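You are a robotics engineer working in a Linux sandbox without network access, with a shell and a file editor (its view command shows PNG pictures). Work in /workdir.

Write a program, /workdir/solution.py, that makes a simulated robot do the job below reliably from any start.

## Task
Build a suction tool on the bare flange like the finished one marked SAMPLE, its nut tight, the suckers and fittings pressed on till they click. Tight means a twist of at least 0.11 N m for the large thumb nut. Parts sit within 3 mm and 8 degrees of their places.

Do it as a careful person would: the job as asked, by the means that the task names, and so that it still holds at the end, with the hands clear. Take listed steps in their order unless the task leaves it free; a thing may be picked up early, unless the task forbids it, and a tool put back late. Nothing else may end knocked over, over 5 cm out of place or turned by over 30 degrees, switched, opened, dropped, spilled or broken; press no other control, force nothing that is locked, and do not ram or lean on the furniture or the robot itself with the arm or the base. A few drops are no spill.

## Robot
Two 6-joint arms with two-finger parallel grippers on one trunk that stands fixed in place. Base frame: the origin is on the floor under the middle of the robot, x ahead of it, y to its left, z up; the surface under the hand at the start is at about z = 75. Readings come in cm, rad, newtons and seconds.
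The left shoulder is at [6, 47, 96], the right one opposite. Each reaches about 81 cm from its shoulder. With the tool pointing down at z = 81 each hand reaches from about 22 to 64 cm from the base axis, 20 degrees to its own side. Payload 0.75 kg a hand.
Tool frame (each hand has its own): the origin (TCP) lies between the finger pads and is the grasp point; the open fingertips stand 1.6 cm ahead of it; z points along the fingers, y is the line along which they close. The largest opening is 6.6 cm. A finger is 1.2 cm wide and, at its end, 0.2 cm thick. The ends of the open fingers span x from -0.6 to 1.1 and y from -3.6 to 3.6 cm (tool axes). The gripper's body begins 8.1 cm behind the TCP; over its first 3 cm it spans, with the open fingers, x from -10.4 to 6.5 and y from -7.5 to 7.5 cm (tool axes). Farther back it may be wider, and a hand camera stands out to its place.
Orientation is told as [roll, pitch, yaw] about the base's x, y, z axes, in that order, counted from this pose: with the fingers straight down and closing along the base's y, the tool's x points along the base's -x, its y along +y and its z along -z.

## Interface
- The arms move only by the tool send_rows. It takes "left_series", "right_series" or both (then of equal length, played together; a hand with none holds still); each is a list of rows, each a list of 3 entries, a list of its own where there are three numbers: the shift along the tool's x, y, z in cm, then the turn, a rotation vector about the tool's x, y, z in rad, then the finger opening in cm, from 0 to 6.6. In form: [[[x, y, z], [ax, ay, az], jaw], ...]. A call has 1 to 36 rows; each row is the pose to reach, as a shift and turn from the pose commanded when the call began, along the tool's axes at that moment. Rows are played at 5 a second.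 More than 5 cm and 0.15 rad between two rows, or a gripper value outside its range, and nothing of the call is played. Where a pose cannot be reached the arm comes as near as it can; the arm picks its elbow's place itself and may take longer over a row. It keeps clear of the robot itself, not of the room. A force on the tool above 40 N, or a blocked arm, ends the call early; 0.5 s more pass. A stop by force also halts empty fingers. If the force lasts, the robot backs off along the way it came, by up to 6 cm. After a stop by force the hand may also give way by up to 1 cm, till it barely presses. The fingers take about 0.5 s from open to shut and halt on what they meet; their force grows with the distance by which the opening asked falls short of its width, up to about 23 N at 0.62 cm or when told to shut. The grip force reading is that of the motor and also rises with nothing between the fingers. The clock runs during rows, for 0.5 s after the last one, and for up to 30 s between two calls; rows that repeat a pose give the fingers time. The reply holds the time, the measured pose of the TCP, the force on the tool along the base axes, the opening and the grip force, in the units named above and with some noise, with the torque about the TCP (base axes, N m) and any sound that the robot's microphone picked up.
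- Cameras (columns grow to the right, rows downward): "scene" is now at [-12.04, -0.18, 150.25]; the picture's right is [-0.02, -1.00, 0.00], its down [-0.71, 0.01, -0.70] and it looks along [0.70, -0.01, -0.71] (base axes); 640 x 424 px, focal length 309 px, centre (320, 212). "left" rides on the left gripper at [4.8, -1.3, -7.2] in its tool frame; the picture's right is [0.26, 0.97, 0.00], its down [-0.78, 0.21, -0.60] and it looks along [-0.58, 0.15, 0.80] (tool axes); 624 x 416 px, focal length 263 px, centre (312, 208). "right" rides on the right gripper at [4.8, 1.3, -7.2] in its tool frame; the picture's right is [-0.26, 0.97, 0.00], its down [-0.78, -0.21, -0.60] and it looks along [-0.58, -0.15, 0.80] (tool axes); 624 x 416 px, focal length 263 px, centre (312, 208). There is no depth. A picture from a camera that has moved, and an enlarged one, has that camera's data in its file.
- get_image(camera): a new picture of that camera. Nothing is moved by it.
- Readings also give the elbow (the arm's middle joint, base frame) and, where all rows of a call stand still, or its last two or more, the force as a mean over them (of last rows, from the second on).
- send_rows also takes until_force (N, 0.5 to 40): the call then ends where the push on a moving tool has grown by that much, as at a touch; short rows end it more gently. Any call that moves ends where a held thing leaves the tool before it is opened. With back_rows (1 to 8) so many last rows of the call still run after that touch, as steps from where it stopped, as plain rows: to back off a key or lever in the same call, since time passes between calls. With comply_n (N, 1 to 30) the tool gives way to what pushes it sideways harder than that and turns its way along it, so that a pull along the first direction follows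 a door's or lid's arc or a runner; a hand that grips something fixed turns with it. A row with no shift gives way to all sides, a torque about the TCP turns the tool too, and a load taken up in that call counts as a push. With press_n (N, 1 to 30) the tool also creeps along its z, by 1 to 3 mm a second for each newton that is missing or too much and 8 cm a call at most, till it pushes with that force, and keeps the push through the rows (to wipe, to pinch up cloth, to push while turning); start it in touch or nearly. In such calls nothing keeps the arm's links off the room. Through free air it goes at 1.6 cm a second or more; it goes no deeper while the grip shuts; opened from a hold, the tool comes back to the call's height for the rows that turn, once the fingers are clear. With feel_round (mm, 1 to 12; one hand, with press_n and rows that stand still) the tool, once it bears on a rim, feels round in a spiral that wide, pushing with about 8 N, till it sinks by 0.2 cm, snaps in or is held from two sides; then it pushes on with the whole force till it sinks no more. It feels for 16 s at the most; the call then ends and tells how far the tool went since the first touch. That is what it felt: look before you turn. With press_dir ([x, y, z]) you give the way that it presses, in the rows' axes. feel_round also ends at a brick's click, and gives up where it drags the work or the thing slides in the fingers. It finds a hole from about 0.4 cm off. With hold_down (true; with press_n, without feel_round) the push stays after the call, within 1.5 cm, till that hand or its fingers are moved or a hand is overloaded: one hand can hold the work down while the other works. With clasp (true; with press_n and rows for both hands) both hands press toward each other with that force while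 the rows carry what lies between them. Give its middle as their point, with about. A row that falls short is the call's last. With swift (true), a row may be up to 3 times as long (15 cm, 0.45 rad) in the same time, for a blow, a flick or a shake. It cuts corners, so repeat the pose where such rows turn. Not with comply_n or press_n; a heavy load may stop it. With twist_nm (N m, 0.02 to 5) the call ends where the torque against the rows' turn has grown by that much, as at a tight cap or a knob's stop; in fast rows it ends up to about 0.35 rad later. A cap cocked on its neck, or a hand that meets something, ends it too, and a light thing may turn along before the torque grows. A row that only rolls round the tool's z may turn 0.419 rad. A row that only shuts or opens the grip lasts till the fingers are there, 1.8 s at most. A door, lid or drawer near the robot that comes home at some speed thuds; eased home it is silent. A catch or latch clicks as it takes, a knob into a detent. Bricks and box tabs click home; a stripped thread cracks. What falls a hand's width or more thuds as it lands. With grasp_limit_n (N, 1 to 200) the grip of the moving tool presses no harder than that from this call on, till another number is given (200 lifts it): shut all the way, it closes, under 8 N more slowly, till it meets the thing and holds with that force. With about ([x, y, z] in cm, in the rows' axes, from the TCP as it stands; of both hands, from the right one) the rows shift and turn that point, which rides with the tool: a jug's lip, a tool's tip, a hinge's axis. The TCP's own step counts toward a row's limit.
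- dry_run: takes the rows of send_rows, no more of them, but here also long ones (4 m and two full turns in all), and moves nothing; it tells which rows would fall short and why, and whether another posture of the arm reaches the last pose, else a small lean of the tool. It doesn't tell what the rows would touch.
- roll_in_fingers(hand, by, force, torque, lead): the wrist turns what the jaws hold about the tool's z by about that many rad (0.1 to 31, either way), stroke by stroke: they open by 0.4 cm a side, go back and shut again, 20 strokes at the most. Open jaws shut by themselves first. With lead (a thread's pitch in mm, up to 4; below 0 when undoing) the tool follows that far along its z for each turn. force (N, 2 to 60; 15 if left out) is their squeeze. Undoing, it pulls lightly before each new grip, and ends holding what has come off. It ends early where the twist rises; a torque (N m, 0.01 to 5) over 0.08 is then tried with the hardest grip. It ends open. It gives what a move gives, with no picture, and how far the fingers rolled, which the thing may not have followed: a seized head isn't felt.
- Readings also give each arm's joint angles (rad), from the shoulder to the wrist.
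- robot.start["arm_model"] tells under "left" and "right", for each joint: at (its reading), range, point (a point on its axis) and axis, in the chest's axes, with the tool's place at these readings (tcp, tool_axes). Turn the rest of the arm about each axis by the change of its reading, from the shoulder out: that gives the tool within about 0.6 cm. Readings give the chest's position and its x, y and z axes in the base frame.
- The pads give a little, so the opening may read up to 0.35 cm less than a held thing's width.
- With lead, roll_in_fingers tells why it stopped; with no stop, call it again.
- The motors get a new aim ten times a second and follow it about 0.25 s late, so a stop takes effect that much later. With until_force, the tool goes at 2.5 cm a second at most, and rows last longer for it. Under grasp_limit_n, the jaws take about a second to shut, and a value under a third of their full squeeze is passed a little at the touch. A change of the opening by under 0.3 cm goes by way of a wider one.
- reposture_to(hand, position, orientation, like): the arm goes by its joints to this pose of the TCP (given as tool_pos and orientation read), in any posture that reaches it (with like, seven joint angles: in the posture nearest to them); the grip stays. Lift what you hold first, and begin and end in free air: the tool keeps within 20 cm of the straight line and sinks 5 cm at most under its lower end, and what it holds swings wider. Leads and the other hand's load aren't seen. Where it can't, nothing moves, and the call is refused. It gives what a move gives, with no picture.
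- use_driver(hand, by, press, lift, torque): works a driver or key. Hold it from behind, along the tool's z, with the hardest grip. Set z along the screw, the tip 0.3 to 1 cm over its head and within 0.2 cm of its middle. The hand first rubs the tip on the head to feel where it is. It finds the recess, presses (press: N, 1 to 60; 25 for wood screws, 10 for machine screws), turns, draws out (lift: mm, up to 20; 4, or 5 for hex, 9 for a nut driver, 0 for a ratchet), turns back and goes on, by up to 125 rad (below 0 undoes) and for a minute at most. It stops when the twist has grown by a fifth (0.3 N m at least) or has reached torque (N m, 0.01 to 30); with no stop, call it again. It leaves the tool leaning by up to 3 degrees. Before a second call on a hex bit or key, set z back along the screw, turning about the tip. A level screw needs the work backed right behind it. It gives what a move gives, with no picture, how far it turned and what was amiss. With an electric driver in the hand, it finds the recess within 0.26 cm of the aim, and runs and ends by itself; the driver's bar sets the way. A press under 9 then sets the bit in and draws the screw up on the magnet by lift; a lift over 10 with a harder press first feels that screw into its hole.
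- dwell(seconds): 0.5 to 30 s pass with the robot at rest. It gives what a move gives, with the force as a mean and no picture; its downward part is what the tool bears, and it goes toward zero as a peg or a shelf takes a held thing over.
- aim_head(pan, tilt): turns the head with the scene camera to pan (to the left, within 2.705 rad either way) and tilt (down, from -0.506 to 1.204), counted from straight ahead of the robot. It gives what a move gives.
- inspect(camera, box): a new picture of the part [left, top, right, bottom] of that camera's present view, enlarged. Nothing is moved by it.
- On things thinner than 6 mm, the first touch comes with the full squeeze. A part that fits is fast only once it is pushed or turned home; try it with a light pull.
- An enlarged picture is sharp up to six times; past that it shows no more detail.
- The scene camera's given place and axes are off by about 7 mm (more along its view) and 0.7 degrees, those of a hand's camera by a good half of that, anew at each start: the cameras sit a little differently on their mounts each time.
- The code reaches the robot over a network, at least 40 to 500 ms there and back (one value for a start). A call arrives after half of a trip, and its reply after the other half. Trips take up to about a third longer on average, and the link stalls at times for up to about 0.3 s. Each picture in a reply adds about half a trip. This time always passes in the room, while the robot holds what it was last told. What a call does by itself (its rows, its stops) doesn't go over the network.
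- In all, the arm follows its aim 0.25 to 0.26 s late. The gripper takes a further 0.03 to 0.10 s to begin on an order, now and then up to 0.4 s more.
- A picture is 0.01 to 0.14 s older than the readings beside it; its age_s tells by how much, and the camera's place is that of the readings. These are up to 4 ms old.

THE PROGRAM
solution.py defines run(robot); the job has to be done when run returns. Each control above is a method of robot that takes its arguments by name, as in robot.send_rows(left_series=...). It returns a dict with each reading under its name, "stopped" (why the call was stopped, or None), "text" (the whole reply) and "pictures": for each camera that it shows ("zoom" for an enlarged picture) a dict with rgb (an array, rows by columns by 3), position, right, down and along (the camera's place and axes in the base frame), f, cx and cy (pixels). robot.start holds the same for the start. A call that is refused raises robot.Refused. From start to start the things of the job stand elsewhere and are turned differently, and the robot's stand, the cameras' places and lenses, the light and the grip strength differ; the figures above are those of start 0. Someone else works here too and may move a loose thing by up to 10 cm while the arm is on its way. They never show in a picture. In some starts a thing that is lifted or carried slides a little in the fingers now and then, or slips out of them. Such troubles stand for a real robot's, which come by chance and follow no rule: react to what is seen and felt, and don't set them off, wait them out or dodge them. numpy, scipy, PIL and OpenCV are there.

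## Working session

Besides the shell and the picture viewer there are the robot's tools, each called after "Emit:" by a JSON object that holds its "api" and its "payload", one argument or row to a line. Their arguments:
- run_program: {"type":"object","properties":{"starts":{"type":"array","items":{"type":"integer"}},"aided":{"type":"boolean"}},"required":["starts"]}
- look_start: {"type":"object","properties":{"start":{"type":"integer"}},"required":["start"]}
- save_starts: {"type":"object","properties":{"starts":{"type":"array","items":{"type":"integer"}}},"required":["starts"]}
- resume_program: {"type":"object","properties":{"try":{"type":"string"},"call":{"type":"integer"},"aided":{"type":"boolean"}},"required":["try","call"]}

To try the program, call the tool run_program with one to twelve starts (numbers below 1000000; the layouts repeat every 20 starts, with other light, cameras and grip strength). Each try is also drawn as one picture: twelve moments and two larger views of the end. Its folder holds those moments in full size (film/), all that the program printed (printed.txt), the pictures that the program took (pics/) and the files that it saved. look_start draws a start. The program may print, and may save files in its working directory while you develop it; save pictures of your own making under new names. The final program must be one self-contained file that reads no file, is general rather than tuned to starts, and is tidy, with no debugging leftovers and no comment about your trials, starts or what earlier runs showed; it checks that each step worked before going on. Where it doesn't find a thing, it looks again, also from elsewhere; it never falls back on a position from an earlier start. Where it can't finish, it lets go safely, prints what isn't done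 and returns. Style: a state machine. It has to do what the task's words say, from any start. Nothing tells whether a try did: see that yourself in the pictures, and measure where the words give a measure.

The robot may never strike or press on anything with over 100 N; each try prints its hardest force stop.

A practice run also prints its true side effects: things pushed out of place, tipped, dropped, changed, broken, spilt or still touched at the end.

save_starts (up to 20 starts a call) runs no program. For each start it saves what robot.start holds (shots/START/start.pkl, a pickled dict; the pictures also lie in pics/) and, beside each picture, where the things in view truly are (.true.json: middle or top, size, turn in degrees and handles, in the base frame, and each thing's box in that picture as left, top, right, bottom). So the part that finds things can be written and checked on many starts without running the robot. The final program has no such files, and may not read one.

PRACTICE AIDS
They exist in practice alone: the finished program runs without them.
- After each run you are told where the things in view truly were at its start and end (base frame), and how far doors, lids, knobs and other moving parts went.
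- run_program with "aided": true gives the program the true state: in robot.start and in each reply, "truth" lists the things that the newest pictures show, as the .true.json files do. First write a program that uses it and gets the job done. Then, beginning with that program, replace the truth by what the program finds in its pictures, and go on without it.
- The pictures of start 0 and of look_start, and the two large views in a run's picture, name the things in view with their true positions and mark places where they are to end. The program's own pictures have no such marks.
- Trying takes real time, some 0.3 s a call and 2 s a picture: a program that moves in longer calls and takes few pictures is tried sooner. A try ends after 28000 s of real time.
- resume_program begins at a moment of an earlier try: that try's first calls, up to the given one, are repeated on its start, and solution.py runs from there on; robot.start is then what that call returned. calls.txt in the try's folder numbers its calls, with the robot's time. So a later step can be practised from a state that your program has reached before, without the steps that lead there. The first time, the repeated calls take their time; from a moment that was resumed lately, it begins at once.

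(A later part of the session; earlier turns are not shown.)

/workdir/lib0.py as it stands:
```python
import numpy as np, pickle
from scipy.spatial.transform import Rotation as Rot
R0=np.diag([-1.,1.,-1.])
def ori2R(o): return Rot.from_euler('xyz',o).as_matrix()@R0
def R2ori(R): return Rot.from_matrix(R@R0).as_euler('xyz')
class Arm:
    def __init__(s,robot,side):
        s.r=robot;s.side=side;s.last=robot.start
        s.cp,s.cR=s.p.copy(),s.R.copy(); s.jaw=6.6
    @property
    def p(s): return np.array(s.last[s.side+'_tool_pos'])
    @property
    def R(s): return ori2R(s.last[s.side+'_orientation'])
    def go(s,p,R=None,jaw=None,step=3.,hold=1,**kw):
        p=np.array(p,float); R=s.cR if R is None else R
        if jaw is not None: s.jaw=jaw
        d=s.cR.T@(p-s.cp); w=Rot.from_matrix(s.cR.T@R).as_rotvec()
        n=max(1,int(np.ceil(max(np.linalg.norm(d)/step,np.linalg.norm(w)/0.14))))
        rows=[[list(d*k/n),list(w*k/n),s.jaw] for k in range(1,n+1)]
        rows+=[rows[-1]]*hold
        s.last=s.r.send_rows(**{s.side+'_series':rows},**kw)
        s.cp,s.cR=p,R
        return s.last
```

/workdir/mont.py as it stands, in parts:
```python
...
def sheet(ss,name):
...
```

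Emit:
{"api": "run_program", "payload": {
  "starts": [0],
  "aided": true
}}

```text
start 0: the program ran to its end; ended at 60 s after 55 calls; force stops 0; side effects: none; picture: runs/003_start0/film.png
truly, at the start (base frame, cm): bare tool flange middle [45.8, 4.5, 78.9], turned -97.0 degrees; red collar middle [42.7, -5.0, 76.2], turned 96.0 degrees; black cross arm middle [41.2, 20.7, 76.6], turned 124.0 degrees; white cross arm middle [35.3, 2.0, 76.1], turned -82.0 degrees; large thumb nut middle [51.5, -4.6, 75.7], turned -123.0 degrees; black hose fitting middle [44.4, -22.9, 76.2], turned 72.0 degrees; brass silencer middle [45.0, -9.1, 76.3], turned -160.0 degrees; blue sucker middle [28.8, 0.8, 76.1], turned -83.0 degrees; blue sucker middle [51.2, 14.6, 76.1], turned 141.0 degrees; blue sucker middle [31.6, -9.2, 76.1], turned 78.0 degrees; blue sucker middle [30.5, -20.5, 76.1], turned -99.0 degrees; small wooden holder middle [49.5, -17.0, 75.5], turned -90.0 degrees; short test block middle [60.0, -25.0, 78.7], turned -93.0 degrees
truly, at the end (base frame, cm): bare tool flange middle [54.5, 6.2, 78.9], turned -96.0 degrees; red collar middle [42.7, -5.0, 76.2], turned 96.0 degrees; black cross arm middle [41.2, 20.7, 76.6], turned 124.0 degrees; white cross arm middle [35.3, 2.0, 76.1], turned -82.0 degrees; large thumb nut middle [51.5, -4.6, 75.7], turned -123.0 degrees; black hose fitting middle [44.4, -22.9, 76.2], turned 72.0 degrees; brass silencer middle [45.0, -9.1, 76.3], turned -160.0 degrees; blue sucker middle [28.8, 0.8, 76.1], turned -83.0 degrees; blue sucker middle [51.2, 14.6, 76.1], turned 141.0 degrees; blue sucker middle [31.6, -9.2, 76.1], turned 78.0 degrees; blue sucker middle [30.5, -20.5, 76.1],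 turned -99.0 degrees; small wooden holder middle [49.5, -17.0, 75.5], turned -90.0 degrees; short test block middle [60.0, -25.0, 78.7], turned -93.0 degrees; middle test block middle [68.0, -23.5, 79.5], turned -88.0 degrees; parts scale tare button middle [79.4, -5.5, 76.9], slid to -0.0 (shut 0.0, open 0.2); tall test block middle [76.0, -25.0, 80.5], turned -82.0 degrees
truly, parts that move: parts scale tare button slides from 0 (shut) to 2 (open) mm: -0 at the start, -0 to -0 on the way, -0 at the end; power switch turns from 0 (shut) to 20 (open) degrees: 20 at the start, 20 to 20 on the way, 20 at the end; down button slides from 0 (shut) to 3 (open) mm: -0 at the start, -0 to -0 on the way, -0 at the end
5.8]}]} []
clock: 5.5
left_tool_pos: [30.13, 41.74, 104.86]
left_orientation: [0.0, 0.01, -0.002]
left_force: [4.5, -1.9, 2.3]
left_wrist_torque: [-0.03, -0.08, 0.1]
left_gripper_width: 6.59
left_grasp_force: 0.0
left_joint angles: [0.215, -0.363, 0.0, 1.977, 0.002, 1.538, 0.211]
left_elbow: [1.01, 48.11, 126.21]
right_tool_pos: [30.0, -39.74, 104.92]
right_orientation: [0.0, 0.016, 0.005]
right_force: [5.0, 2.0, 1.6]
right_wrist_torque: [-0.06, -0.03, -0.08]
right_gripper_width: 6.59
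right_grasp_force: 0.0
right_joint angles: [0.29, -0.347, 0.0, 1.962, 0.003, 1.543, 0.283]
right_elbow: [1.59, -48.31, 126.2]
left joints allow a turn about the tool's z of: [3.142, -2.793]
chest position: [0.0, -0.01, 96.0]
chest axes: [[1.0, 0.0, 0.0], [0.0, 1.0, 0.0], [0.0, 0.0, 1.0]]
head pan, tilt: [-0.021, 0.794]
1.199704647064209 taken ['stopped', 'text', 'taken', 'truth', 'pictures']
0.9024560451507568 6.95 times; it has an f, cx and cy of its own (424, 640, 3) 2150.1 761.4 285.0 30.40990397382133
0.762380838394165 6.33 times; it has an f, cx and cy of its own (424, 640, 3) 1957.6 351.6 -12.7 33.54016798386558
0.6933562755584717 2.49 times; it has an f, cx and cy of its own (416, 624, 3) 654.5 440.0 249.0 83.5711212896519
1.7878005504608154 2.39 times; it has an f, cx and cy of its own (416, 624, 3) 629.5 535.5 227.1 87.07353643846324
0.923121452331543 2.43 times; it has an f, cx and cy of its own (416, 624, 3) 640.5 438.5 291.9 85.45197609143561
0.7361326217651367 2.55 times; it has an f, cx and cy of its own (416, 624, 3) 670.6 348.9 428.3 81.57311464151694
0.7889354228973389 2.99 times; it has an f, cx and cy of its own (416, 624, 3) 788.0 377.8 125.7 69.41182115212553
0.7431204319000244 3.06 times; it has an f, cx and cy of its own (416, 624, 3) 805.3 367.1 189.6 67.89260828187709
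0.7437741756439209 2.46 times; it has an f, cx and cy of its own (416, 624, 3) 648.1 300.9 359.4 84.26558874987502
0.9296834468841553 4.19 times; it has an f, cx and cy of its own (416, 624, 3) 1102.6 309.9 444.6 49.62677823005992
0.8063392639160156 4.20 times; it has an f, cx and cy of its own (416, 624, 3) 1106.3 316.2 441.2 49.48525065134594
0.9065866470336914 4.16 times; it has an f, cx and cy of its own (416, 624, 3) 1095.3 322.4 445.1 49.830328331333135
0.8986105918884277 4.13 times; it has an f, cx and cy of its own (416, 624, 3) 1088.0 305.8 451.8 50.1256345503009
1.0327186584472656 4.20 times; it has an f, cx and cy of its own (416, 624, 3) 1106.3 312.0 432.8 49.269806989476315
```

```bash
cd /workdir; ls runs/003_start0 runs/003_start0/pics; cut -c1-600 runs/003_start0/printed.txt | head -40; cat runs/003_start0/calls.txt | cut -c1-200 | head -20
```

```text
runs/003_start0:
calls.txt
film
film.png
pics
printed.txt
solution.py

runs/003_start0/pics:
000_left.json
000_left.png
000_right.json
000_right.png
000_scene.json
000_scene.png
004_scene.json
004_scene.png
005_zoom.json
005_zoom.png
006_zoom.json
006_zoom.png
008_left.json
008_left.png
009_zoom.json
009_zoom.png
012_left.json
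012_left.png
013_zoom.json
013_zoom.png
015_left.json
015_left.png
016_zoom.json
016_zoom.png
020_left.json
020_left.png
021_zoom.json
021_zoom.png
023_left.json
023_left.png
024_zoom.json
024_zoom.png
027_left.json
027_left.png
028_zoom.json
028_zoom.png
033_right.json
033_right.png
034_zoom.json
034_zoom.png
039_right.json
039_right.png
040_zoom.json
040_zoom.png
044_right.json
044_right.png
045_zoom.json
045_zoom.png
050_right.json
050_right.png
051_zoom.json
051_zoom.png
056_right.json
056_right.png
057_zoom.json
057_zoom.png
062_right.json
062_right.png
063_zoom.json
063_zoom.png
/workdir/runs/003_start0 ['.link', 'solution.py', 'printed.txt', 'pics']
[{'name': 'bare tool flange', 'centre': [45.8, 4.5, 78.9], 'size': [10.4, 9.2, 7.7], 'yaw': -97.0, 'tilt': 0, 'foot_top_z': [75.0, 82.7]}, {'name': 'red collar', 'centre': [42.7, -5.0, 76.2], 'size': [3.0, 3.0, 2.4], 'yaw': 96.0, 'tilt': 0, 'foot_top_z': [75.0, 77.4]}, {'name': 'black cross arm', 'centre': [41.2, 20.7, 76.6], 'size': [13.6, 2.6, 3.2], 'yaw': 124.0, 'tilt': 0, 'foot_top_z': [75.0, 78.2]}, {'name': 'white cross arm', 'centre': [35.3, 2.0, 76.1], 'size': [13.6, 2.6, 2.2], 'yaw': -82.0, 'tilt': 0, 'foot_top_z': [75.0, 77.2]}, {'name': 'large thumb nut', 'centre': [51.5, -4.6, 75.7
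1.2448642253875732
clock: 2.6
left_tool_pos: [32.2, 14.61, 99.78]
left_orientation: [0.016, 0.012, -0.002]
left_force: [2.1, -2.5, 1.2]
left_wrist_torque: [0.0, 0.07, -0.01]
left_gripper_width: 6.59
left_grasp_force: 0.1
left_joint angles: [0.89, 0.22, 0.0, 1.492, 0.0, 1.45, 0.887]
left_elbow: [13.8, 37.41, 124.0]
right_tool_pos: [30.05, -39.74, 105.0]
right_orientation: [0.0, 0.014, 0.005]
right_force: [4.6, 2.3, 2.2]
right_wrist_torque: [-0.06, -0.09, -0.09]
right_gripper_width: 6.59
right_grasp_force: 0.0
right_joint angles: [0.291, -0.346, 0.0, 1.96, 0.003, 1.543, 0.284]
right_elbow: [1.59, -48.31, 126.2]
right joints allow a turn about the tool's z of: [2.793, -3.316]
chest position: [0.0, -0.01, 96.0]
chest axes: [[1.0, 0.0, 0.0], [0.0, 1.0, 0.0], [0.0, 0.0, 1.0]]
head pan, tilt: [-0.021, 0.794]
{'stopped': None, 'clock': 2.6, 'left_tool_pos': [32.2, 14.61, 99.78], 'left_orientation': [0.016, 0.012, -0.002], 'left_force': [2.1, -2.5, 1.2], 'left_wrist_torque': [0.0, 0.07, -0.01], 'left_gripper_width': 6.59, 'left_grasp_force': 0.1, 'left_joint angles': [0.89, 0.22, 0.0, 1.492, 0.0, 1.45, 0.887], 'left_elbow': [13.8, 37.41, 124.0], 'right_tool_pos': [30.05, -39.74, 105.0], 'right_orientation': [0.0, 0.014, 0.005], 'right_force': [4.6, 2.3, 2.2], 'right_wrist_torque': [-0.06, -0.09, -0.09], 'right_gripper_width': 6.59, 'right_grasp_force': 0.0, 'right_joint angles': [0.291, -0.346, 0.0,
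clock: 5.5
left_tool_pos: [30.13, 41.74, 104.86]
left_orientation: [0.0, 0.01, -0.002]
left_force: [4.5, -1.9, 2.3]
left_wrist_torque: [-0.03, -0.08, 0.1]
left_gripper_width: 6.59
left_grasp_force: 0.0
left_joint angles: [0.215, -0.363, 0.0, 1.977, 0.002, 1.538, 0.211]
left_elbow: [1.01, 48.11, 126.21]
right_tool_pos: [30.0, -39.74, 104.92]
right_orientation: [0.0, 0.016, 0.005]
right_force: [5.0, 2.0, 1.6]
right_wrist_torque: [-0.06, -0.03, -0.08]
right_gripper_width: 6.59
right_grasp_force: 0.0
1 2.6 s send_rows
2 5.5 s send_rows
3 5.7 s get_image
4 5.9 s inspect
5 6.1 s inspect
6 9.5 s send_rows
7 9.7 s get_image
8 9.9 s inspect
9 11.9 s send_rows
10 12.0 s get_image
11 12.2 s inspect
12 14.8 s send_rows
13 15.0 s get_image
14 15.2 s inspect
15 17.7 s send_rows
16 19.8 s send_rows
17 20.0 s get_image
18 20.2 s inspect
19 22.0 s send_rows
20 22.1 s get_image
```

View /workdir/runs/003_start0/film.png

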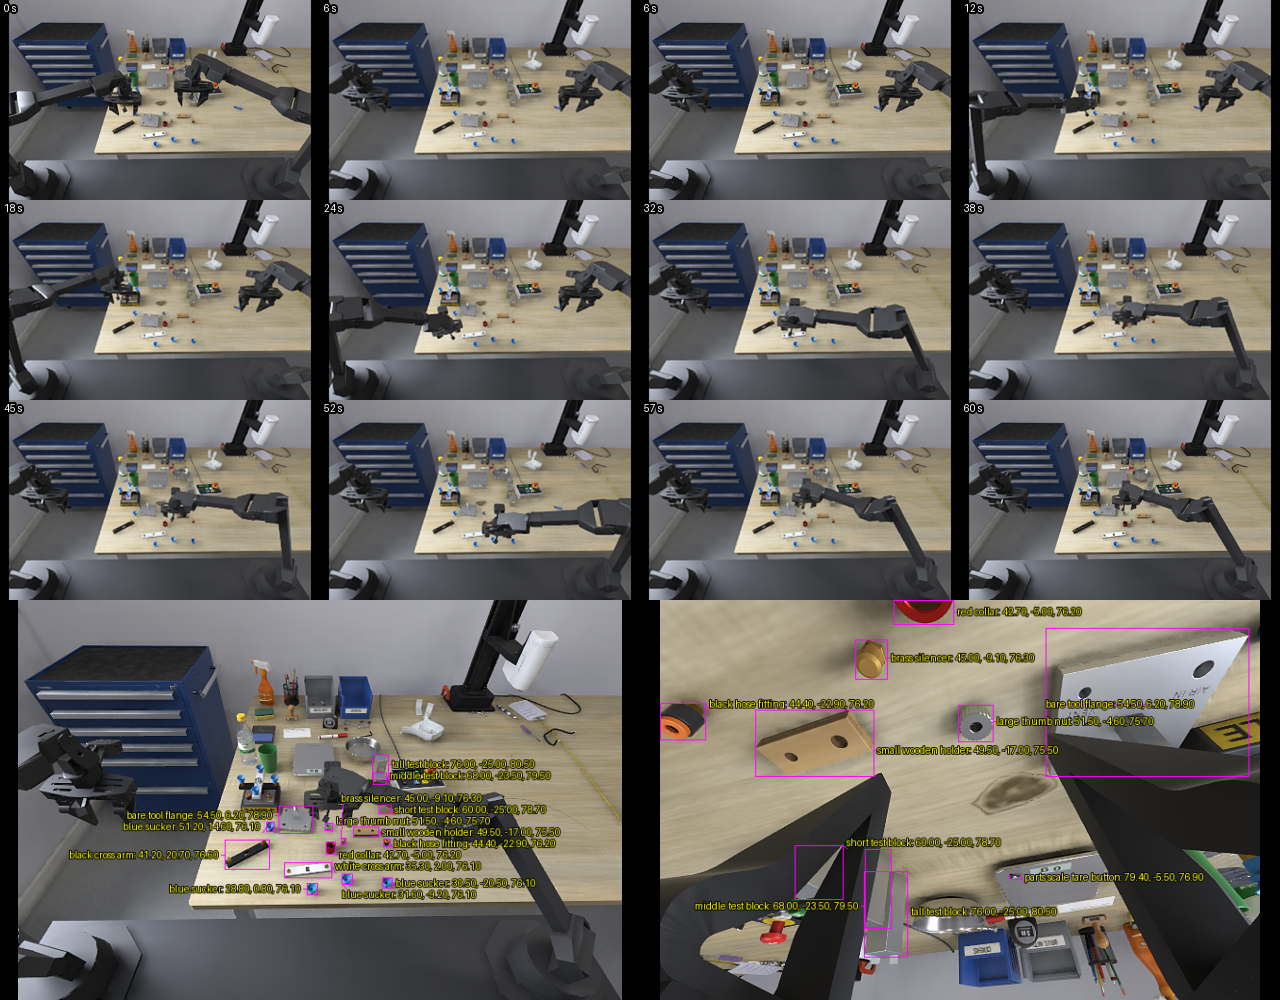

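```bash
cd /workdir; cat > sheet.py <<'E'
#!/usr/bin/env python3
# usage: sheet.py out cols [-r] [-s scale] files...
import sys,cv2,numpy as np,os
a=sys.argv[1:]; out=a[0]; cols=int(a[1]); a=a[2:]
rot=False; sc=1.
while a[0].startswith('-'):
    if a[0]=='-r': rot=True; a=a[1:]
    elif a[0]=='-s': sc=float(a[1]); a=a[2:]
W,H=int(624*sc),int(416*sc)
ims=[]
for f in a:
    im=cv2.imread(f)
    if rot and im.shape[1]==624: im=im[::-1,::-1]
    im=cv2.resize(im,(W,H),interpolation=cv2.INTER_AREA if sc<1 else cv2.INTER_CUBIC)
    cv2.putText(im,os.path.basename(f)[:-4],(3,14),0,0.5,(255,0,255),1)
    ims.append(im)
while len(ims)%cols: ims.append(np.zeros_like(ims[0]))
cv2.imwrite(out,np.vstack([np.hstack(ims[i:i+cols]) for i in range(0,len(ims),cols)]))
E
chmod +x sheet.py; cd runs/003_start0/pics; ../../../sheet.py /workdir/v/a.png 2 -r 005_zoom.png 009_zoom.png 013_zoom.png 016_zoom.png;  ../../../sheet.py /workdir/v/b.png 3 -r 006_zoom.png 021_zoom.png 024_zoom.png 028_zoom.png 034_zoom.png 040_zoom.png 045_zoom.png 051_zoom.png 057_zoom.png 063_zoom.png 023_left.png 056_right.png
```

```text
(no output)
```

View /workdir/v/a.png

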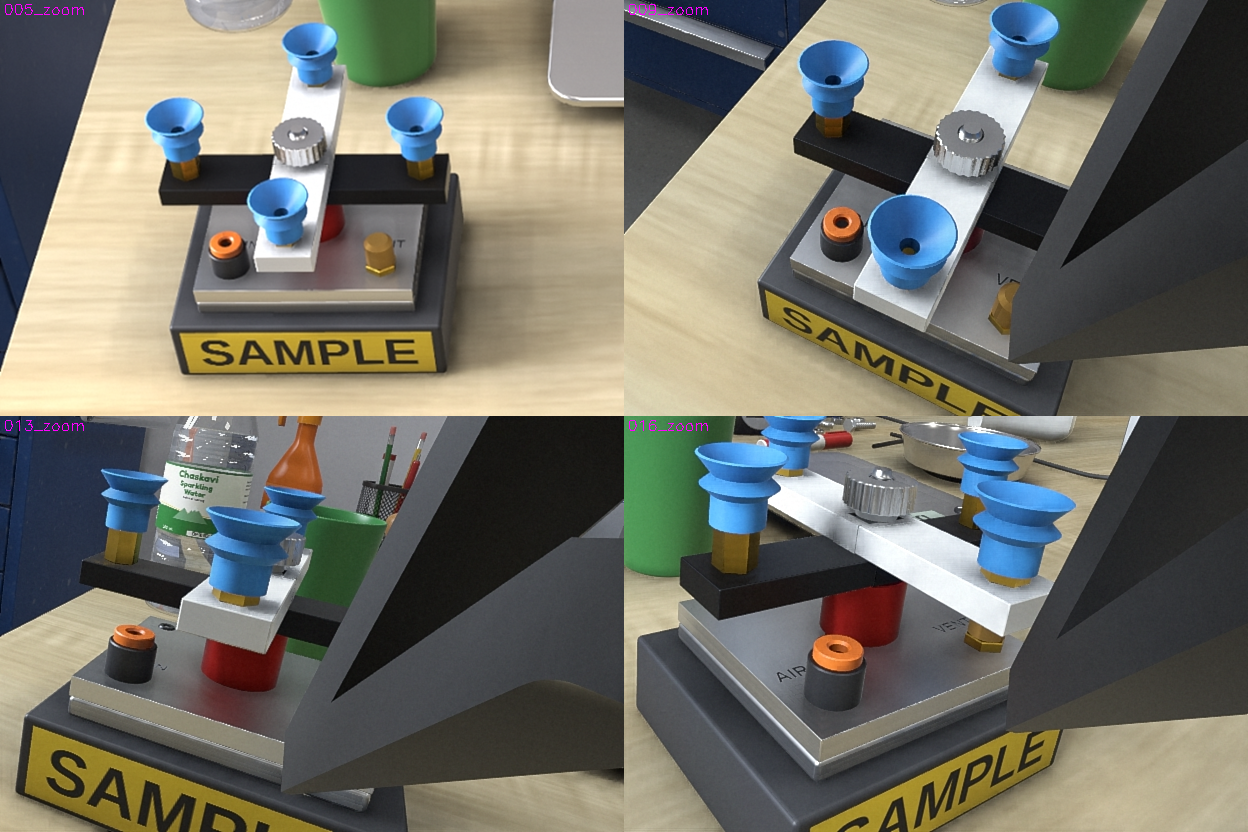

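View /workdir/v/b.png

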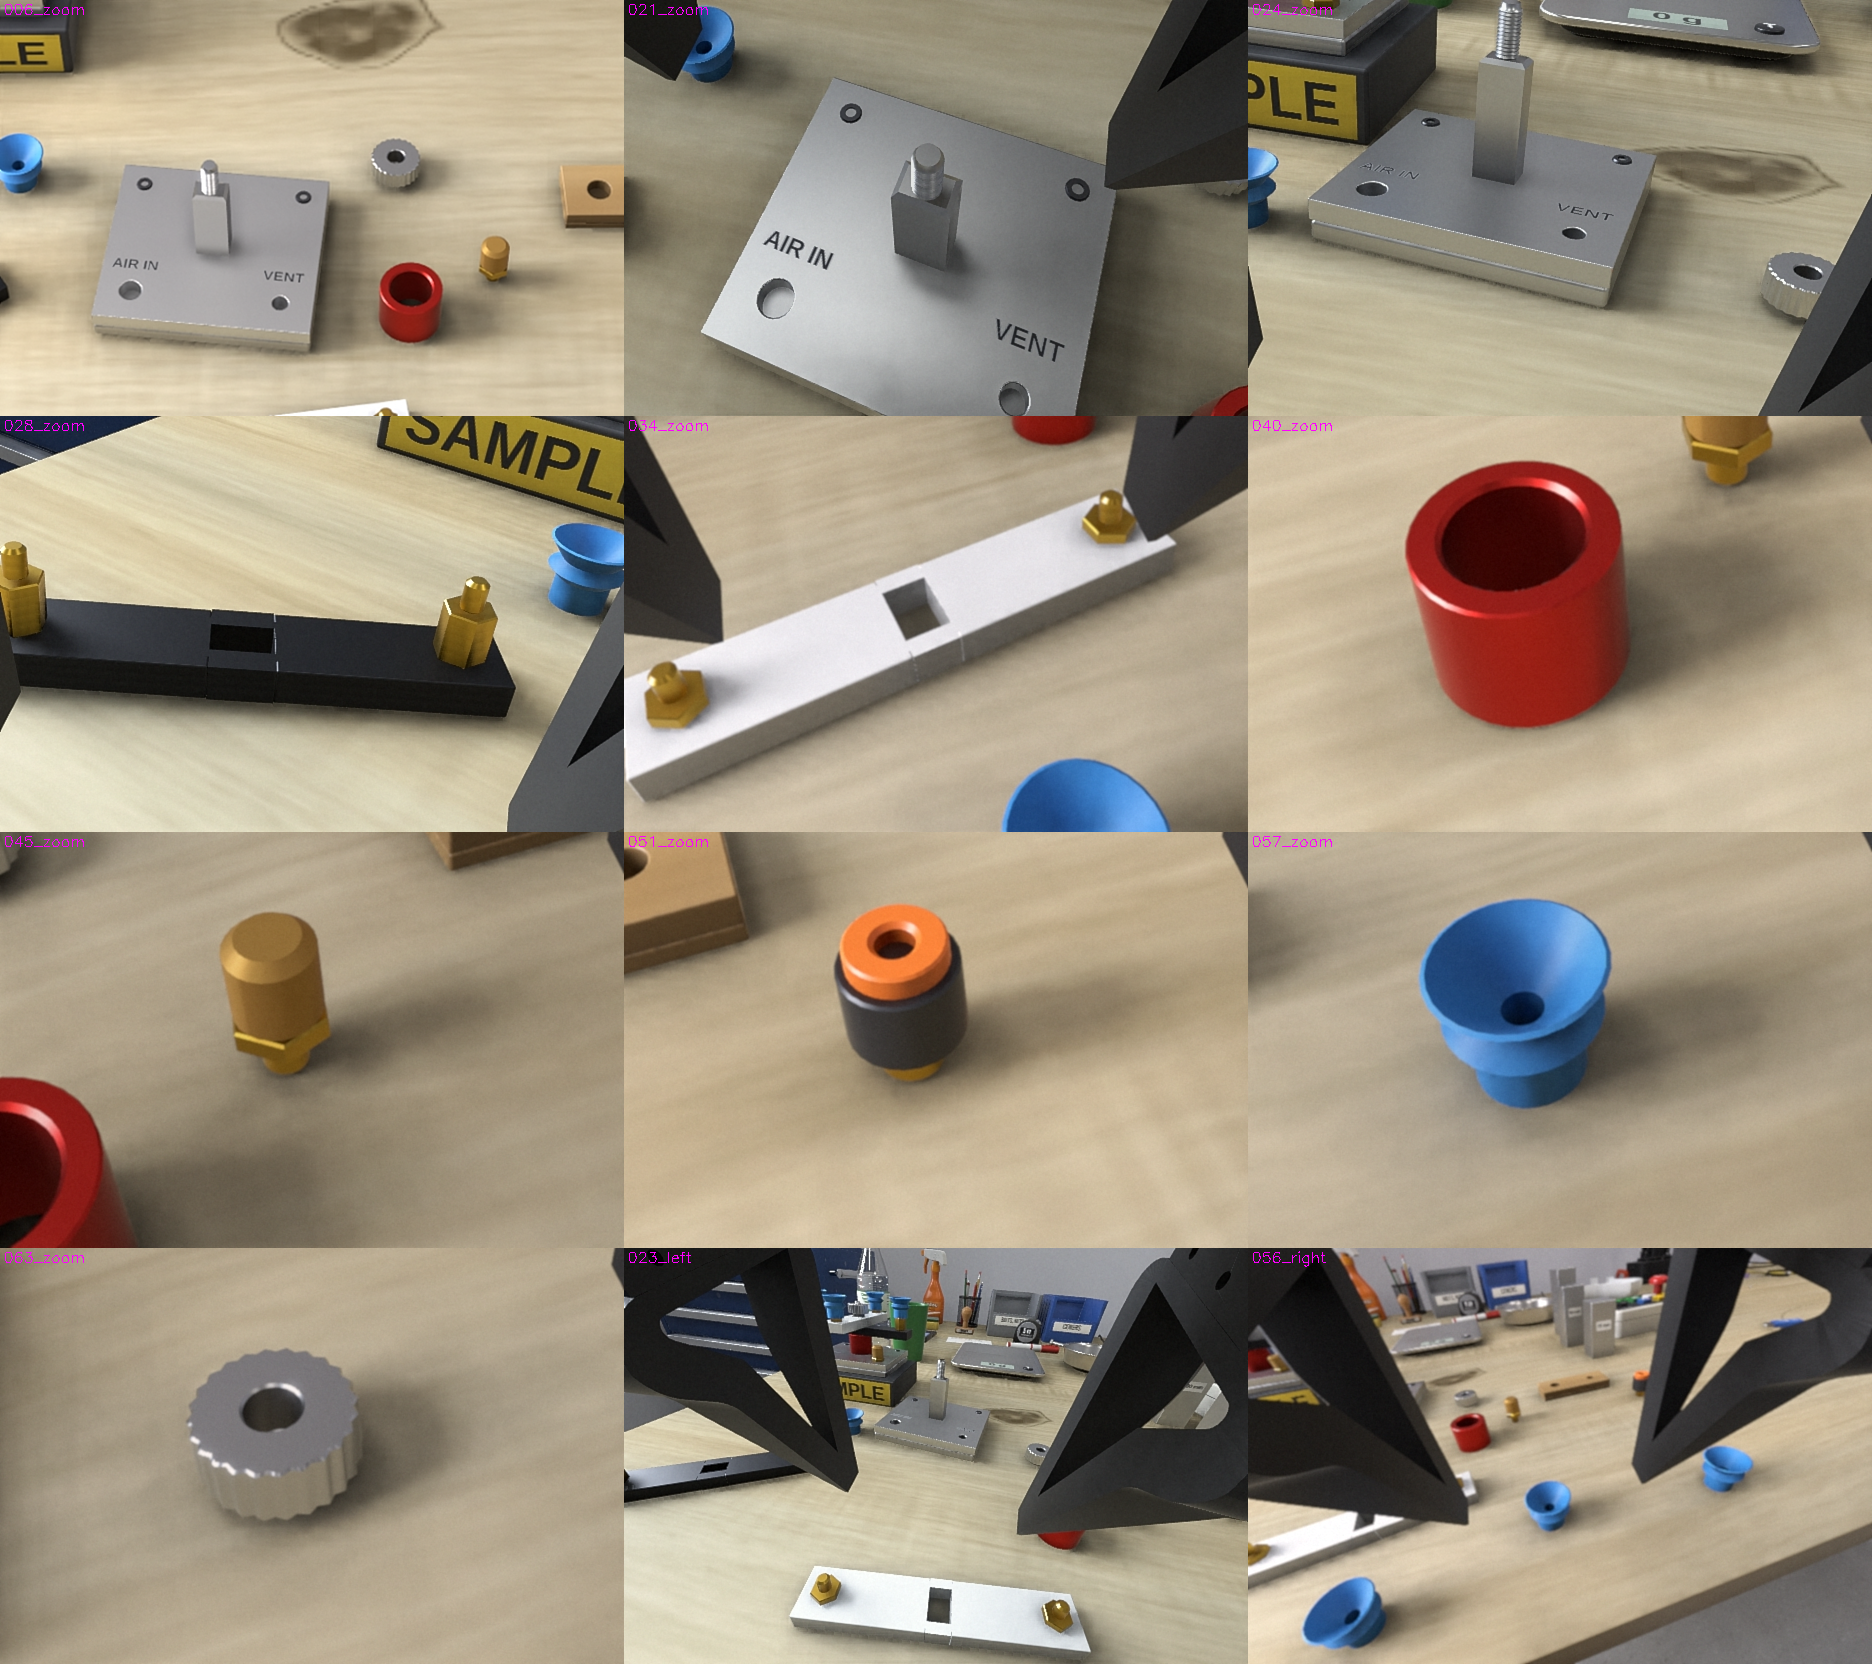

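```bash
cd /workdir; df -h . | tail -1; cat > rec.py <<'E'
"""dev only: records every call of a try, for offline study"""
import pickle,glob,os,time,numpy as np,cv2
class Rec:
    def __init__(s,robot):
        s._r=robot; s.start=robot.start; s.Refused=robot.Refused
        s.f=open('log.pkl','wb'); s._put('start',{},robot.start)
    def _put(s,name,kw,r):
        r=dict(r); r['pictures']={c:{k:v for k,v in p.items() if k!='rgb'} for c,p in r.get('pictures',{}).items()}
        pickle.dump((name,kw,r),s.f); s.f.flush()
    def note(s,**kw):
        pickle.dump(('note',kw,{'pictures':{}}),s.f); s.f.flush()
    def __getattr__(s,name):
        def f(**kw):
            try: r=getattr(s._r,name)(**kw)
            except s.Refused as e:
                s._put(name,kw,{'refused':str(e)}); raise
            s._put(name,kw,r); return r
        return f
class Pic(dict):
    def __missing__(s,k):
        if k=='rgb': return np.ascontiguousarray(cv2.imread(s['file'])[...,::-1])
        raise KeyError(k)
def folder(run):
    return glob.glob(f'/workdir/runs/{int(run):03d}_*')[0] if str(run).isdigit() else run
def load(run):
    d=folder(run); out=[]
    with open(d+'/log.pkl','rb') as f:
        while True:
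            try: out.append(pickle.load(f))
            except EOFError: break
    files=sorted(glob.glob(d+'/pics/*.png'),key=lambda x:int(os.path.basename(x).split('_')[0]))
    by={}
    for x in files: by.setdefault(os.path.basename(x)[:-4].split('_')[1],[]).append(x)
    for c in by:
        users=[r for n,kw,r in out if c in r['pictures']]
        fs=by[c][len(by[c])-len(users):]
        for r,x in zip(users,fs): r['pictures'][c]=Pic(r['pictures'][c],file=x)
    return out
E
cat >> lib0.py <<'E'
def proj(c,P):
    d=np.array(P)-c['position']; z=d@c['along']
    return np.stack([c['cx']+c['f']*(d@c['right'])/z,c['cy']+c['f']*(d@c['down'])/z],-1),z
def thing(r,name): return [t for t in r['truth'] if t['name']==name]
E
cat > solution.py <<'E'
import os,sys,time
sys.path.insert(0,'/workdir')
from lib0 import *
from rec import Rec
def run(robot):
    robot=Rec(robot)
    L,Rt=Arm(robot,'left'),Arm(robot,'right')
    L.cR=ori2R([0,0,0]);Rt.cR=ori2R([0,0,0])
    Rt.go([45,-52,92])
    for jaw in (6.6,4.5,2.7,1.5,0):
        r=Rt.go(Rt.cp,jaw=jaw,hold=3); print(jaw,r['right_gripper_width'],r['right_grasp_force'])
        robot.get_image(camera='right')
        robot.inspect(camera='right',box=[156,90,468,298])
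    Rt.go([30,-40,105],jaw=6.6)
    F=np.array(thing(robot.start,'bare tool flange')[0]['centre'])
    L.go(F+[0,0,14]); L.go(F+[0,0,8])
    r=robot.get_image(camera='left')
    F=np.array(thing(r,'bare tool flange')[0]['centre']);print(F)
    for A,o in((L,Rt),(Rt,L)):
        sg=1 if A is L else -1
        for yaw,pitch,roll,h in [(0,0,0,9),(0.8,0,0,9),(1.6,0,0,9),(1.6,0,0,16),(-0.8,0,0,9),(-0.9,-0.5,0,7),(-0.9,0.3,0,9),(-0.9,0,0.3,9),(-0.9,0,-0.3,9),(-1.6,0,0,9),(-2.4,0,0,9),(-3.2,0,0,9),(-3.7,0.5,0,9),(-2.4,0,0,9),(-0.8,0,0,9),(0,0,0,9)]:
            R=ori2R([roll*sg,pitch,yaw*sg])
            x=R[:,0]*[1,1,0]
            r=A.go(F+[0,0,h]-x*(6+pitch*14),R,hold=2)
            r=robot.get_image(camera=A.side)
            c=r['pictures'][A.side]
            t=thing(r,'bare tool flange')
            if t: F=np.array(t[0]['centre'])
            uv,z=proj(c,F-[0,0,1]); hh=7.5*c['f']/z
            uv=np.clip(uv,[hh*1.5,hh],[624-hh*1.5,416-hh])
            robot.inspect(camera=A.side,box=[int(uv[0]-hh*1.5),int(uv[1]-hh),int(uv[0]+hh*1.5),int(uv[1]+hh)])
        # small steps
        for ax in range(3):
            for d in [0.1]*8+[-0.1]*10:
                r=A.go(A.cp+np.eye(3)[ax]*d,hold=0)
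                if A is L: print(ax,np.round(A.cp,2),r['left_tool_pos'],r['left_orientation'],r['left_force'],r['left_joint angles'])
        A.go([30,40*sg,105])
    # look at the gripper from outside
    L.go([30,10,105],ori2R([0,0,0]),jaw=3)
    for yaw in (0,-1.57,-3.1):
        L.go([30,10,105],ori2R([0,0,yaw]))
        c=robot.get_image(camera='scene')['pictures']['scene']
        uv,z=proj(c,[30,10,110]); hh=12*c['f']/z
        robot.inspect(camera='scene',box=[int(uv[0]-hh*1.5),int(uv[1]-hh),int(uv[0]+hh*1.5),int(uv[1]+hh)])
    Rt.go([30,-12,103],ori2R([0,-0.9,1.4]))
    for yaw in (-3.1,-1.57,0):
        L.go([30,10,105],ori2R([0,0,yaw]))
        c=robot.get_image(camera='right')['pictures']['right']
        uv,z=proj(c,[30,10,109]); hh=9*c['f']/z
        robot.inspect(camera='right',box=[int(uv[0]-hh*1.5),int(uv[1]-hh),int(uv[0]+hh*1.5),int(uv[1]+hh)])
E
```

```text
/dev/vda        252G  1.4G   80G   2% /
```

Emit:
{"api": "run_program", "payload": {
  "starts": [7,17],
  "aided": true
}}

```text
start 7: the program ran to its end; ended at 254 s after 246 calls; force stops 0; side effects: none; picture: runs/004_start7/film.png
truly, at the start (base frame, cm): bare tool flange middle [36.7, 2.4, 78.9], turned 92.0 degrees; red collar middle [27.3, 3.2, 76.2], turned 134.0 degrees; black cross arm middle [28.1, 16.3, 76.6], turned -103.0 degrees; white cross arm middle [27.4, -20.1, 76.1], turned 59.0 degrees; large thumb nut middle [46.9, -26.1, 75.7], turned 141.0 degrees; black hose fitting middle [35.8, -18.6, 76.2], turned -72.0 degrees; brass silencer middle [44.1, 3.5, 76.3], turned 63.0 degrees; blue sucker middle [52.4, 5.8, 76.1], turned 130.0 degrees; blue sucker middle [37.2, 14.8, 76.1], turned -80.0 degrees; blue sucker middle [37.4, -9.3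, 76.1], turned 35.0 degrees; blue sucker middle [45.8, -4.0, 76.1], turned 74.0 degrees; small wooden holder middle [44.5, -17.0, 75.5], turned -90.0 degrees; short test block middle [55.0, -25.0, 78.7], turned -93.0 degrees; middle test block middle [63.0, -23.5, 79.5], turned -88.0 degrees; power switch middle [64.2, -33.2, 79.8], turned to 20.0 degrees (shut 0.0, open 20.0)
truly, at the end (base frame, cm): bare tool flange middle [36.7, 2.4, 78.9], turned 92.0 degrees; red collar middle [27.3, 3.2, 76.2], turned 134.0 degrees; black cross arm middle [28.1, 16.3, 76.6], turned -103.0 degrees; white cross arm middle [27.4, -20.1, 76.1], turned 59.0 degrees; large thumb nut middle [46.9, -26.1, 75.7], turned 141.0 degrees; black hose fitting middle [35.8, -18.6, 76.2], turned -72.0 degrees; brass silencer middle [44.1, 3.5, 76.3], turned 63.0 degrees; blue sucker middle [52.4, 5.8, 76.1], turned 130.0 degrees; blue sucker middle [37.2, 14.8, 76.1], turned -80.0 degrees; blue sucker middle [37.4, -9.3, 76.1], turned 35.0 degrees; blue sucker middle [45.8, -4.0, 76.1], turned 74.0 degrees; small wooden holder middle [44.5, -17.0, 75.5], turned -90.0 degrees
truly, parts that move: power switch turns from 0 (shut) to 20 (open) degrees: 20 at the start, 20 to 20 on the way, 20 at the end; speed dial turns from 0 (shut) to 70 (open) degrees: 70 at the start, 70 to 70 on the way, 70 at the end; probe button slides from 0 (shut) to 3 (open) mm: -0 at the start, -0 to -0 on the way, -0 at the end; down button slides from 0 (shut) to 3 (open) mm: -0 at the start, -0 to -0 on the way, -0 at the end; cycle button slides from 0 (shut) to 3 (open) mm: -0 at the start, -0 to -0 on the way, -0 at the end; parts scale tare button slides from 0 (shut) to 2 (open) mm: -0 at the start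, -0 to -0 on the way, -0 at the end
 [0.852, 0.614, 0.0, 1.436, 0.056, 0.909, 1.061]
1 [42.5  2.2 87.9] [39.95, 6.9, 83.75] [-0.185, -0.045, 0.246] [-5.1, 5.4, 0.0] [0.852, 0.614, 0.0, 1.429, 0.056, 0.913, 1.061]
2 [42.5  2.2 88. ] [40.0, 6.84, 83.84] [-0.185, -0.045, 0.246] [-4.6, 5.3, -1.9] [0.852, 0.614, 0.0, 1.428, 0.056, 0.915, 1.063]
2 [42.5  2.2 88.1] [39.97, 6.85, 83.85] [-0.183, -0.045, 0.246] [0.6, 1.5, -0.6] [0.852, 0.614, 0.0, 1.426, 0.056, 0.916, 1.063]
2 [42.5  2.2 88.2] [39.96, 6.83, 83.85] [-0.183, -0.045, 0.246] [-1.4, 1.4, -1.2] [0.852, 0.614, 0.0, 1.426, 0.056, 0.918, 1.063]
2 [42.5  2.2 88.3] [39.92, 6.88, 83.87] [-0.182, -0.043, 0.246] [-1.6, 2.1, -1.1] [0.852, 0.614, 0.0, 1.426, 0.056, 0.92, 1.063]
2 [42.5  2.2 88.4] [39.92, 6.87, 83.88] [-0.182, -0.043, 0.246] [-0.5, 0.6, -1.4] [0.852, 0.614, 0.0, 1.426, 0.056, 0.92, 1.063]
2 [42.5  2.2 88.5] [39.88, 6.91, 83.88] [-0.178, -0.042, 0.246] [-1.8, 2.8, -1.6] [0.852, 0.614, 0.0, 1.426, 0.056, 0.925, 1.065]
2 [42.5  2.2 88.6] [39.87, 6.91, 83.9] [-0.178, -0.042, 0.246] [-0.5, 0.4, -1.5] [0.852, 0.614, 0.0, 1.424, 0.056, 0.925, 1.065]
2 [42.5  2.2 88.7] [39.84, 6.92, 83.9] [-0.176, -0.042, 0.246] [-1.9, 3.2, -3.2] [0.853, 0.614, 0.0, 1.424, 0.056, 0.929, 1.065]
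2 [42.5  2.2 88.6] [39.83, 6.92, 83.92] [-0.176, -0.042, 0.246] [-1.6, 2.6, -0.3] [0.853, 0.614, 0.0, 1.424, 0.056, 0.929, 1.065]
2 [42.5  2.2 88.5] [39.86, 6.87, 83.96] [-0.18, -0.044, 0.246] [0.8, -0.4, -1.0] [0.853, 0.614, 0.0, 1.422, 0.056, 0.925, 1.065]
2 [42.5  2.2 88.4] [39.87, 6.85, 83.97] [-0.18, -0.044, 0.246] [-2.5, 3.1, -0.9] [0.853, 0.614, 0.0, 1.422, 0.056, 0.925, 1.065]
2 [42.5  2.2 88.3] [39.89, 6.82, 83.99] [-0.181, -0.044, 0.246] [-2.3, 2.7, 0.1] [0.853, 0.614, 0.0, 1.422, 0.056, 0.923, 1.065]
2 [42.5  2.2 88.2] [39.94, 6.8, 84.01] [-0.183, -0.045, 0.246] [-3.5, 4.4, -0.7] [0.853, 0.614, 0.0, 1.422, 0.056, 0.923, 1.065]
2 [42.5  2.2 88.1] [39.96, 6.76, 84.02] [-0.185, -0.045, 0.246] [-5.0, 5.6, 0.3] [0.853, 0.614, 0.0, 1.421, 0.056, 0.922, 1.065]
2 [42.5  2.2 88. ] [39.98, 6.69, 84.04] [-0.188, -0.047, 0.246] [-1.6, 3.4, 0.5] [0.853, 0.614, 0.0, 1.421, 0.056, 0.918, 1.065]
2 [42.5  2.2 87.9] [40.06, 6.63, 84.05] [-0.192, -0.049, 0.246] [-3.5, 4.6, 1.1] [0.853, 0.614, 0.0, 1.421, 0.056, 0.915, 1.065]
2 [42.5  2.2 87.8] [40.03, 6.63, 83.89] [-0.189, -0.049, 0.247] [-4.0, 6.6, 1.5] [0.853, 0.618, 0.0, 1.421, 0.056, 0.915, 1.065]
2 [42.5  2.2 87.7] [40.06, 6.59, 83.9] [-0.19, -0.049, 0.247] [-4.5, 5.6, 2.0] [0.853, 0.618, 0.0, 1.421, 0.056, 0.913, 1.065]

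start 17: the program ran to its end; ended at 254 s after 246 calls; force stops 0; side effects: none; picture: runs/004_start17/film.png
truly, at the start (base frame, cm): bare tool flange middle [41.7, 0.3, 78.9], turned 27.0 degrees; red collar middle [46.2, 11.0, 76.2], turned 74.0 degrees; black cross arm middle [36.4, 24.1, 76.6], turned 62.0 degrees; white cross arm middle [34.0, -10.2, 76.1], turned -11.0 degrees; large thumb nut middle [27.4, 6.3, 75.7], turned 41.0 degrees; black hose fitting middle [24.5, -4.1, 76.2], turned 25.0 degrees; brass silencer middle [29.4, -28.1, 76.3], turned -50.0 degrees; blue sucker middle [47.4, 19.7, 76.1], turned 158.0 degrees; blue sucker middle [38.7, 14.3, 76.1], turned -1.0 degrees; blue sucker middle [24.4, -17.3, 76.1], turned -10.0 degrees; blue sucker middle [36.4, -20.4, 76.1], turned 179.0 degrees; small wooden holder middle [44.5, -17.0, 75.5], turned -90.0 degrees; short test block middle [55.0, -25.0, 78.7], turned -93.0 degrees
truly, at the end (base frame, cm): bare tool flange middle [41.7, 0.3, 78.9], turned 27.0 degrees; red collar middle [46.2, 11.0, 76.2], turned 74.0 degrees; black cross arm middle [36.4, 24.1, 76.6], turned 62.0 degrees; white cross arm middle [34.0, -10.2, 76.1], turned -11.0 degrees; black hose fitting middle [24.5, -4.1, 76.2], turned 25.0 degrees; blue sucker middle [47.4, 19.7, 76.1], turned 158.0 degrees; blue sucker middle [38.7, 14.3, 76.1], turned -1.0 degrees; blue sucker middle [24.4, -17.3, 76.1], turned -10.0 degrees; blue sucker middle [36.4, -20.4, 76.1], turned 179.0 degrees; small wooden holder middle [44.5, -17.0, 75.5], turned -90.0 degrees
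truly, parts that move: speed dial turns from 0 (shut) to 70 (open) degrees: 70 at the start, 70 to 70 on the way, 70 at the end; probe button slides from 0 (shut) to 3 (open) mm: -0 at the start, -0 to -0 on the way, -0 at the end; down button slides from 0 (shut) to 3 (open) mm: -0 at the start, -0 to -0 on the way, -0 at the end; cycle button slides from 0 (shut) to 3 (open) mm: -0 at the start, -0 to -0 on the way, -0 at the end; emergency stop slides from 0 (shut) to 7 (open) mm: 0 at the start, 0 to 0 on the way, 0 at the end; power switch turns from 0 (shut) to 20 (open) degrees: 20 at the start, 20 to 20 on the way, 20 at the end; parts scale tare button slides from 0 (shut) to 2 (open) mm: -0 at the start, -0 to -0 on the way, -0 at the end
 0.525, 0.0, 1.517, -0.161, 0.906, 1.674]
1 [47.5  0.1 87.9] [36.9, 6.31, 86.07] [-0.206, -0.122, 0.632] [-5.7, 6.2, 0.2] [0.97, 0.527, 0.0, 1.51, -0.161, 0.909, 1.674]
2 [47.5  0.1 88. ] [36.91, 6.3, 86.07] [-0.206, -0.122, 0.632] [-3.4, 4.5, 0.2] [0.97, 0.527, 0.0, 1.508, -0.161, 0.909, 1.674]
2 [47.5  0.1 88.1] [36.88, 6.34, 86.07] [-0.203, -0.122, 0.632] [-5.0, 5.8, 0.5] [0.97, 0.527, 0.0, 1.508, -0.159, 0.913, 1.674]
2 [47.5  0.1 88.2] [36.86, 6.36, 86.07] [-0.201, -0.124, 0.632] [-4.2, 5.7, -0.7] [0.97, 0.527, 0.0, 1.508, -0.159, 0.915, 1.674]
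2 [47.5  0.1 88.3] [36.83, 6.39, 86.06] [-0.197, -0.124, 0.632] [-1.8, 3.5, -1.6] [0.97, 0.527, 0.0, 1.506, -0.159, 0.918, 1.674]
2 [47.5  0.1 88.4] [36.81, 6.41, 86.07] [-0.196, -0.124, 0.632] [-0.7, 2.7, -0.8] [0.97, 0.527, 0.0, 1.506, -0.159, 0.92, 1.674]
2 [47.5  0.1 88.5] [36.8, 6.4, 86.08] [-0.196, -0.122, 0.632] [0.5, 0.2, -2.3] [0.97, 0.527, 0.0, 1.506, -0.159, 0.922, 1.674]
2 [47.5  0.1 88.6] [36.79, 6.42, 86.09] [-0.194, -0.122, 0.632] [-1.1, 2.6, -1.7] [0.97, 0.527, 0.0, 1.506, -0.159, 0.923, 1.674]
2 [47.5  0.1 88.7] [36.78, 6.46, 86.11] [-0.194, -0.124, 0.632] [0.1, 1.5, -1.8] [0.97, 0.527, 0.0, 1.504, -0.159, 0.925, 1.674]
2 [47.5  0.1 88.6] [36.79, 6.44, 86.13] [-0.194, -0.122, 0.632] [0.7, -0.1, -2.0] [0.972, 0.527, 0.0, 1.504, -0.159, 0.925, 1.674]
2 [47.5  0.1 88.5] [36.8, 6.42, 86.15] [-0.196, -0.122, 0.632] [0.4, -0.5, -1.2] [0.972, 0.527, 0.0, 1.504, -0.159, 0.923, 1.674]
2 [47.5  0.1 88.4] [36.81, 6.37, 86.17] [-0.196, -0.122, 0.632] [-0.1, 1.4, -0.9] [0.972, 0.527, 0.0, 1.504, -0.159, 0.923, 1.674]
2 [47.5  0.1 88.3] [36.83, 6.33, 86.18] [-0.199, -0.122, 0.632] [-2.7, 4.8, -0.1] [0.972, 0.527, 0.0, 1.504, -0.159, 0.92, 1.674]
2 [47.5  0.1 88.2] [36.84, 6.31, 86.2] [-0.199, -0.122, 0.632] [-3.1, 4.0, -0.2] [0.972, 0.527, 0.0, 1.504, -0.159, 0.92, 1.674]
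2 [47.5  0.1 88.1] [36.88, 6.22, 86.22] [-0.203, -0.122, 0.632] [-3.8, 5.2, 0.8] [0.972, 0.527, 0.0, 1.503, -0.159, 0.918, 1.674]
2 [47.5  0.1 88. ] [36.91, 6.17, 86.23] [-0.204, -0.122, 0.632] [-4.4, 5.1, 0.5] [0.972, 0.527, 0.0, 1.503, -0.159, 0.916, 1.674]
2 [47.5  0.1 87.9] [36.95, 6.14, 86.24] [-0.209, -0.123, 0.632] [-1.0, 2.0, 1.2] [0.972, 0.527, 0.0, 1.503, -0.159, 0.911, 1.674]
2 [47.5  0.1 87.8] [36.93, 6.14, 86.14] [-0.208, -0.123, 0.632] [-2.7, 4.2, 1.3] [0.972, 0.529, 0.0, 1.503, -0.159, 0.911, 1.674]
2 [47.5  0.1 87.7] [36.94, 6.1, 86.03] [-0.208, -0.122, 0.63] [-2.4, 3.6, 1.2] [0.972, 0.532, 0.0, 1.503, -0.159, 0.908, 1.674]
```

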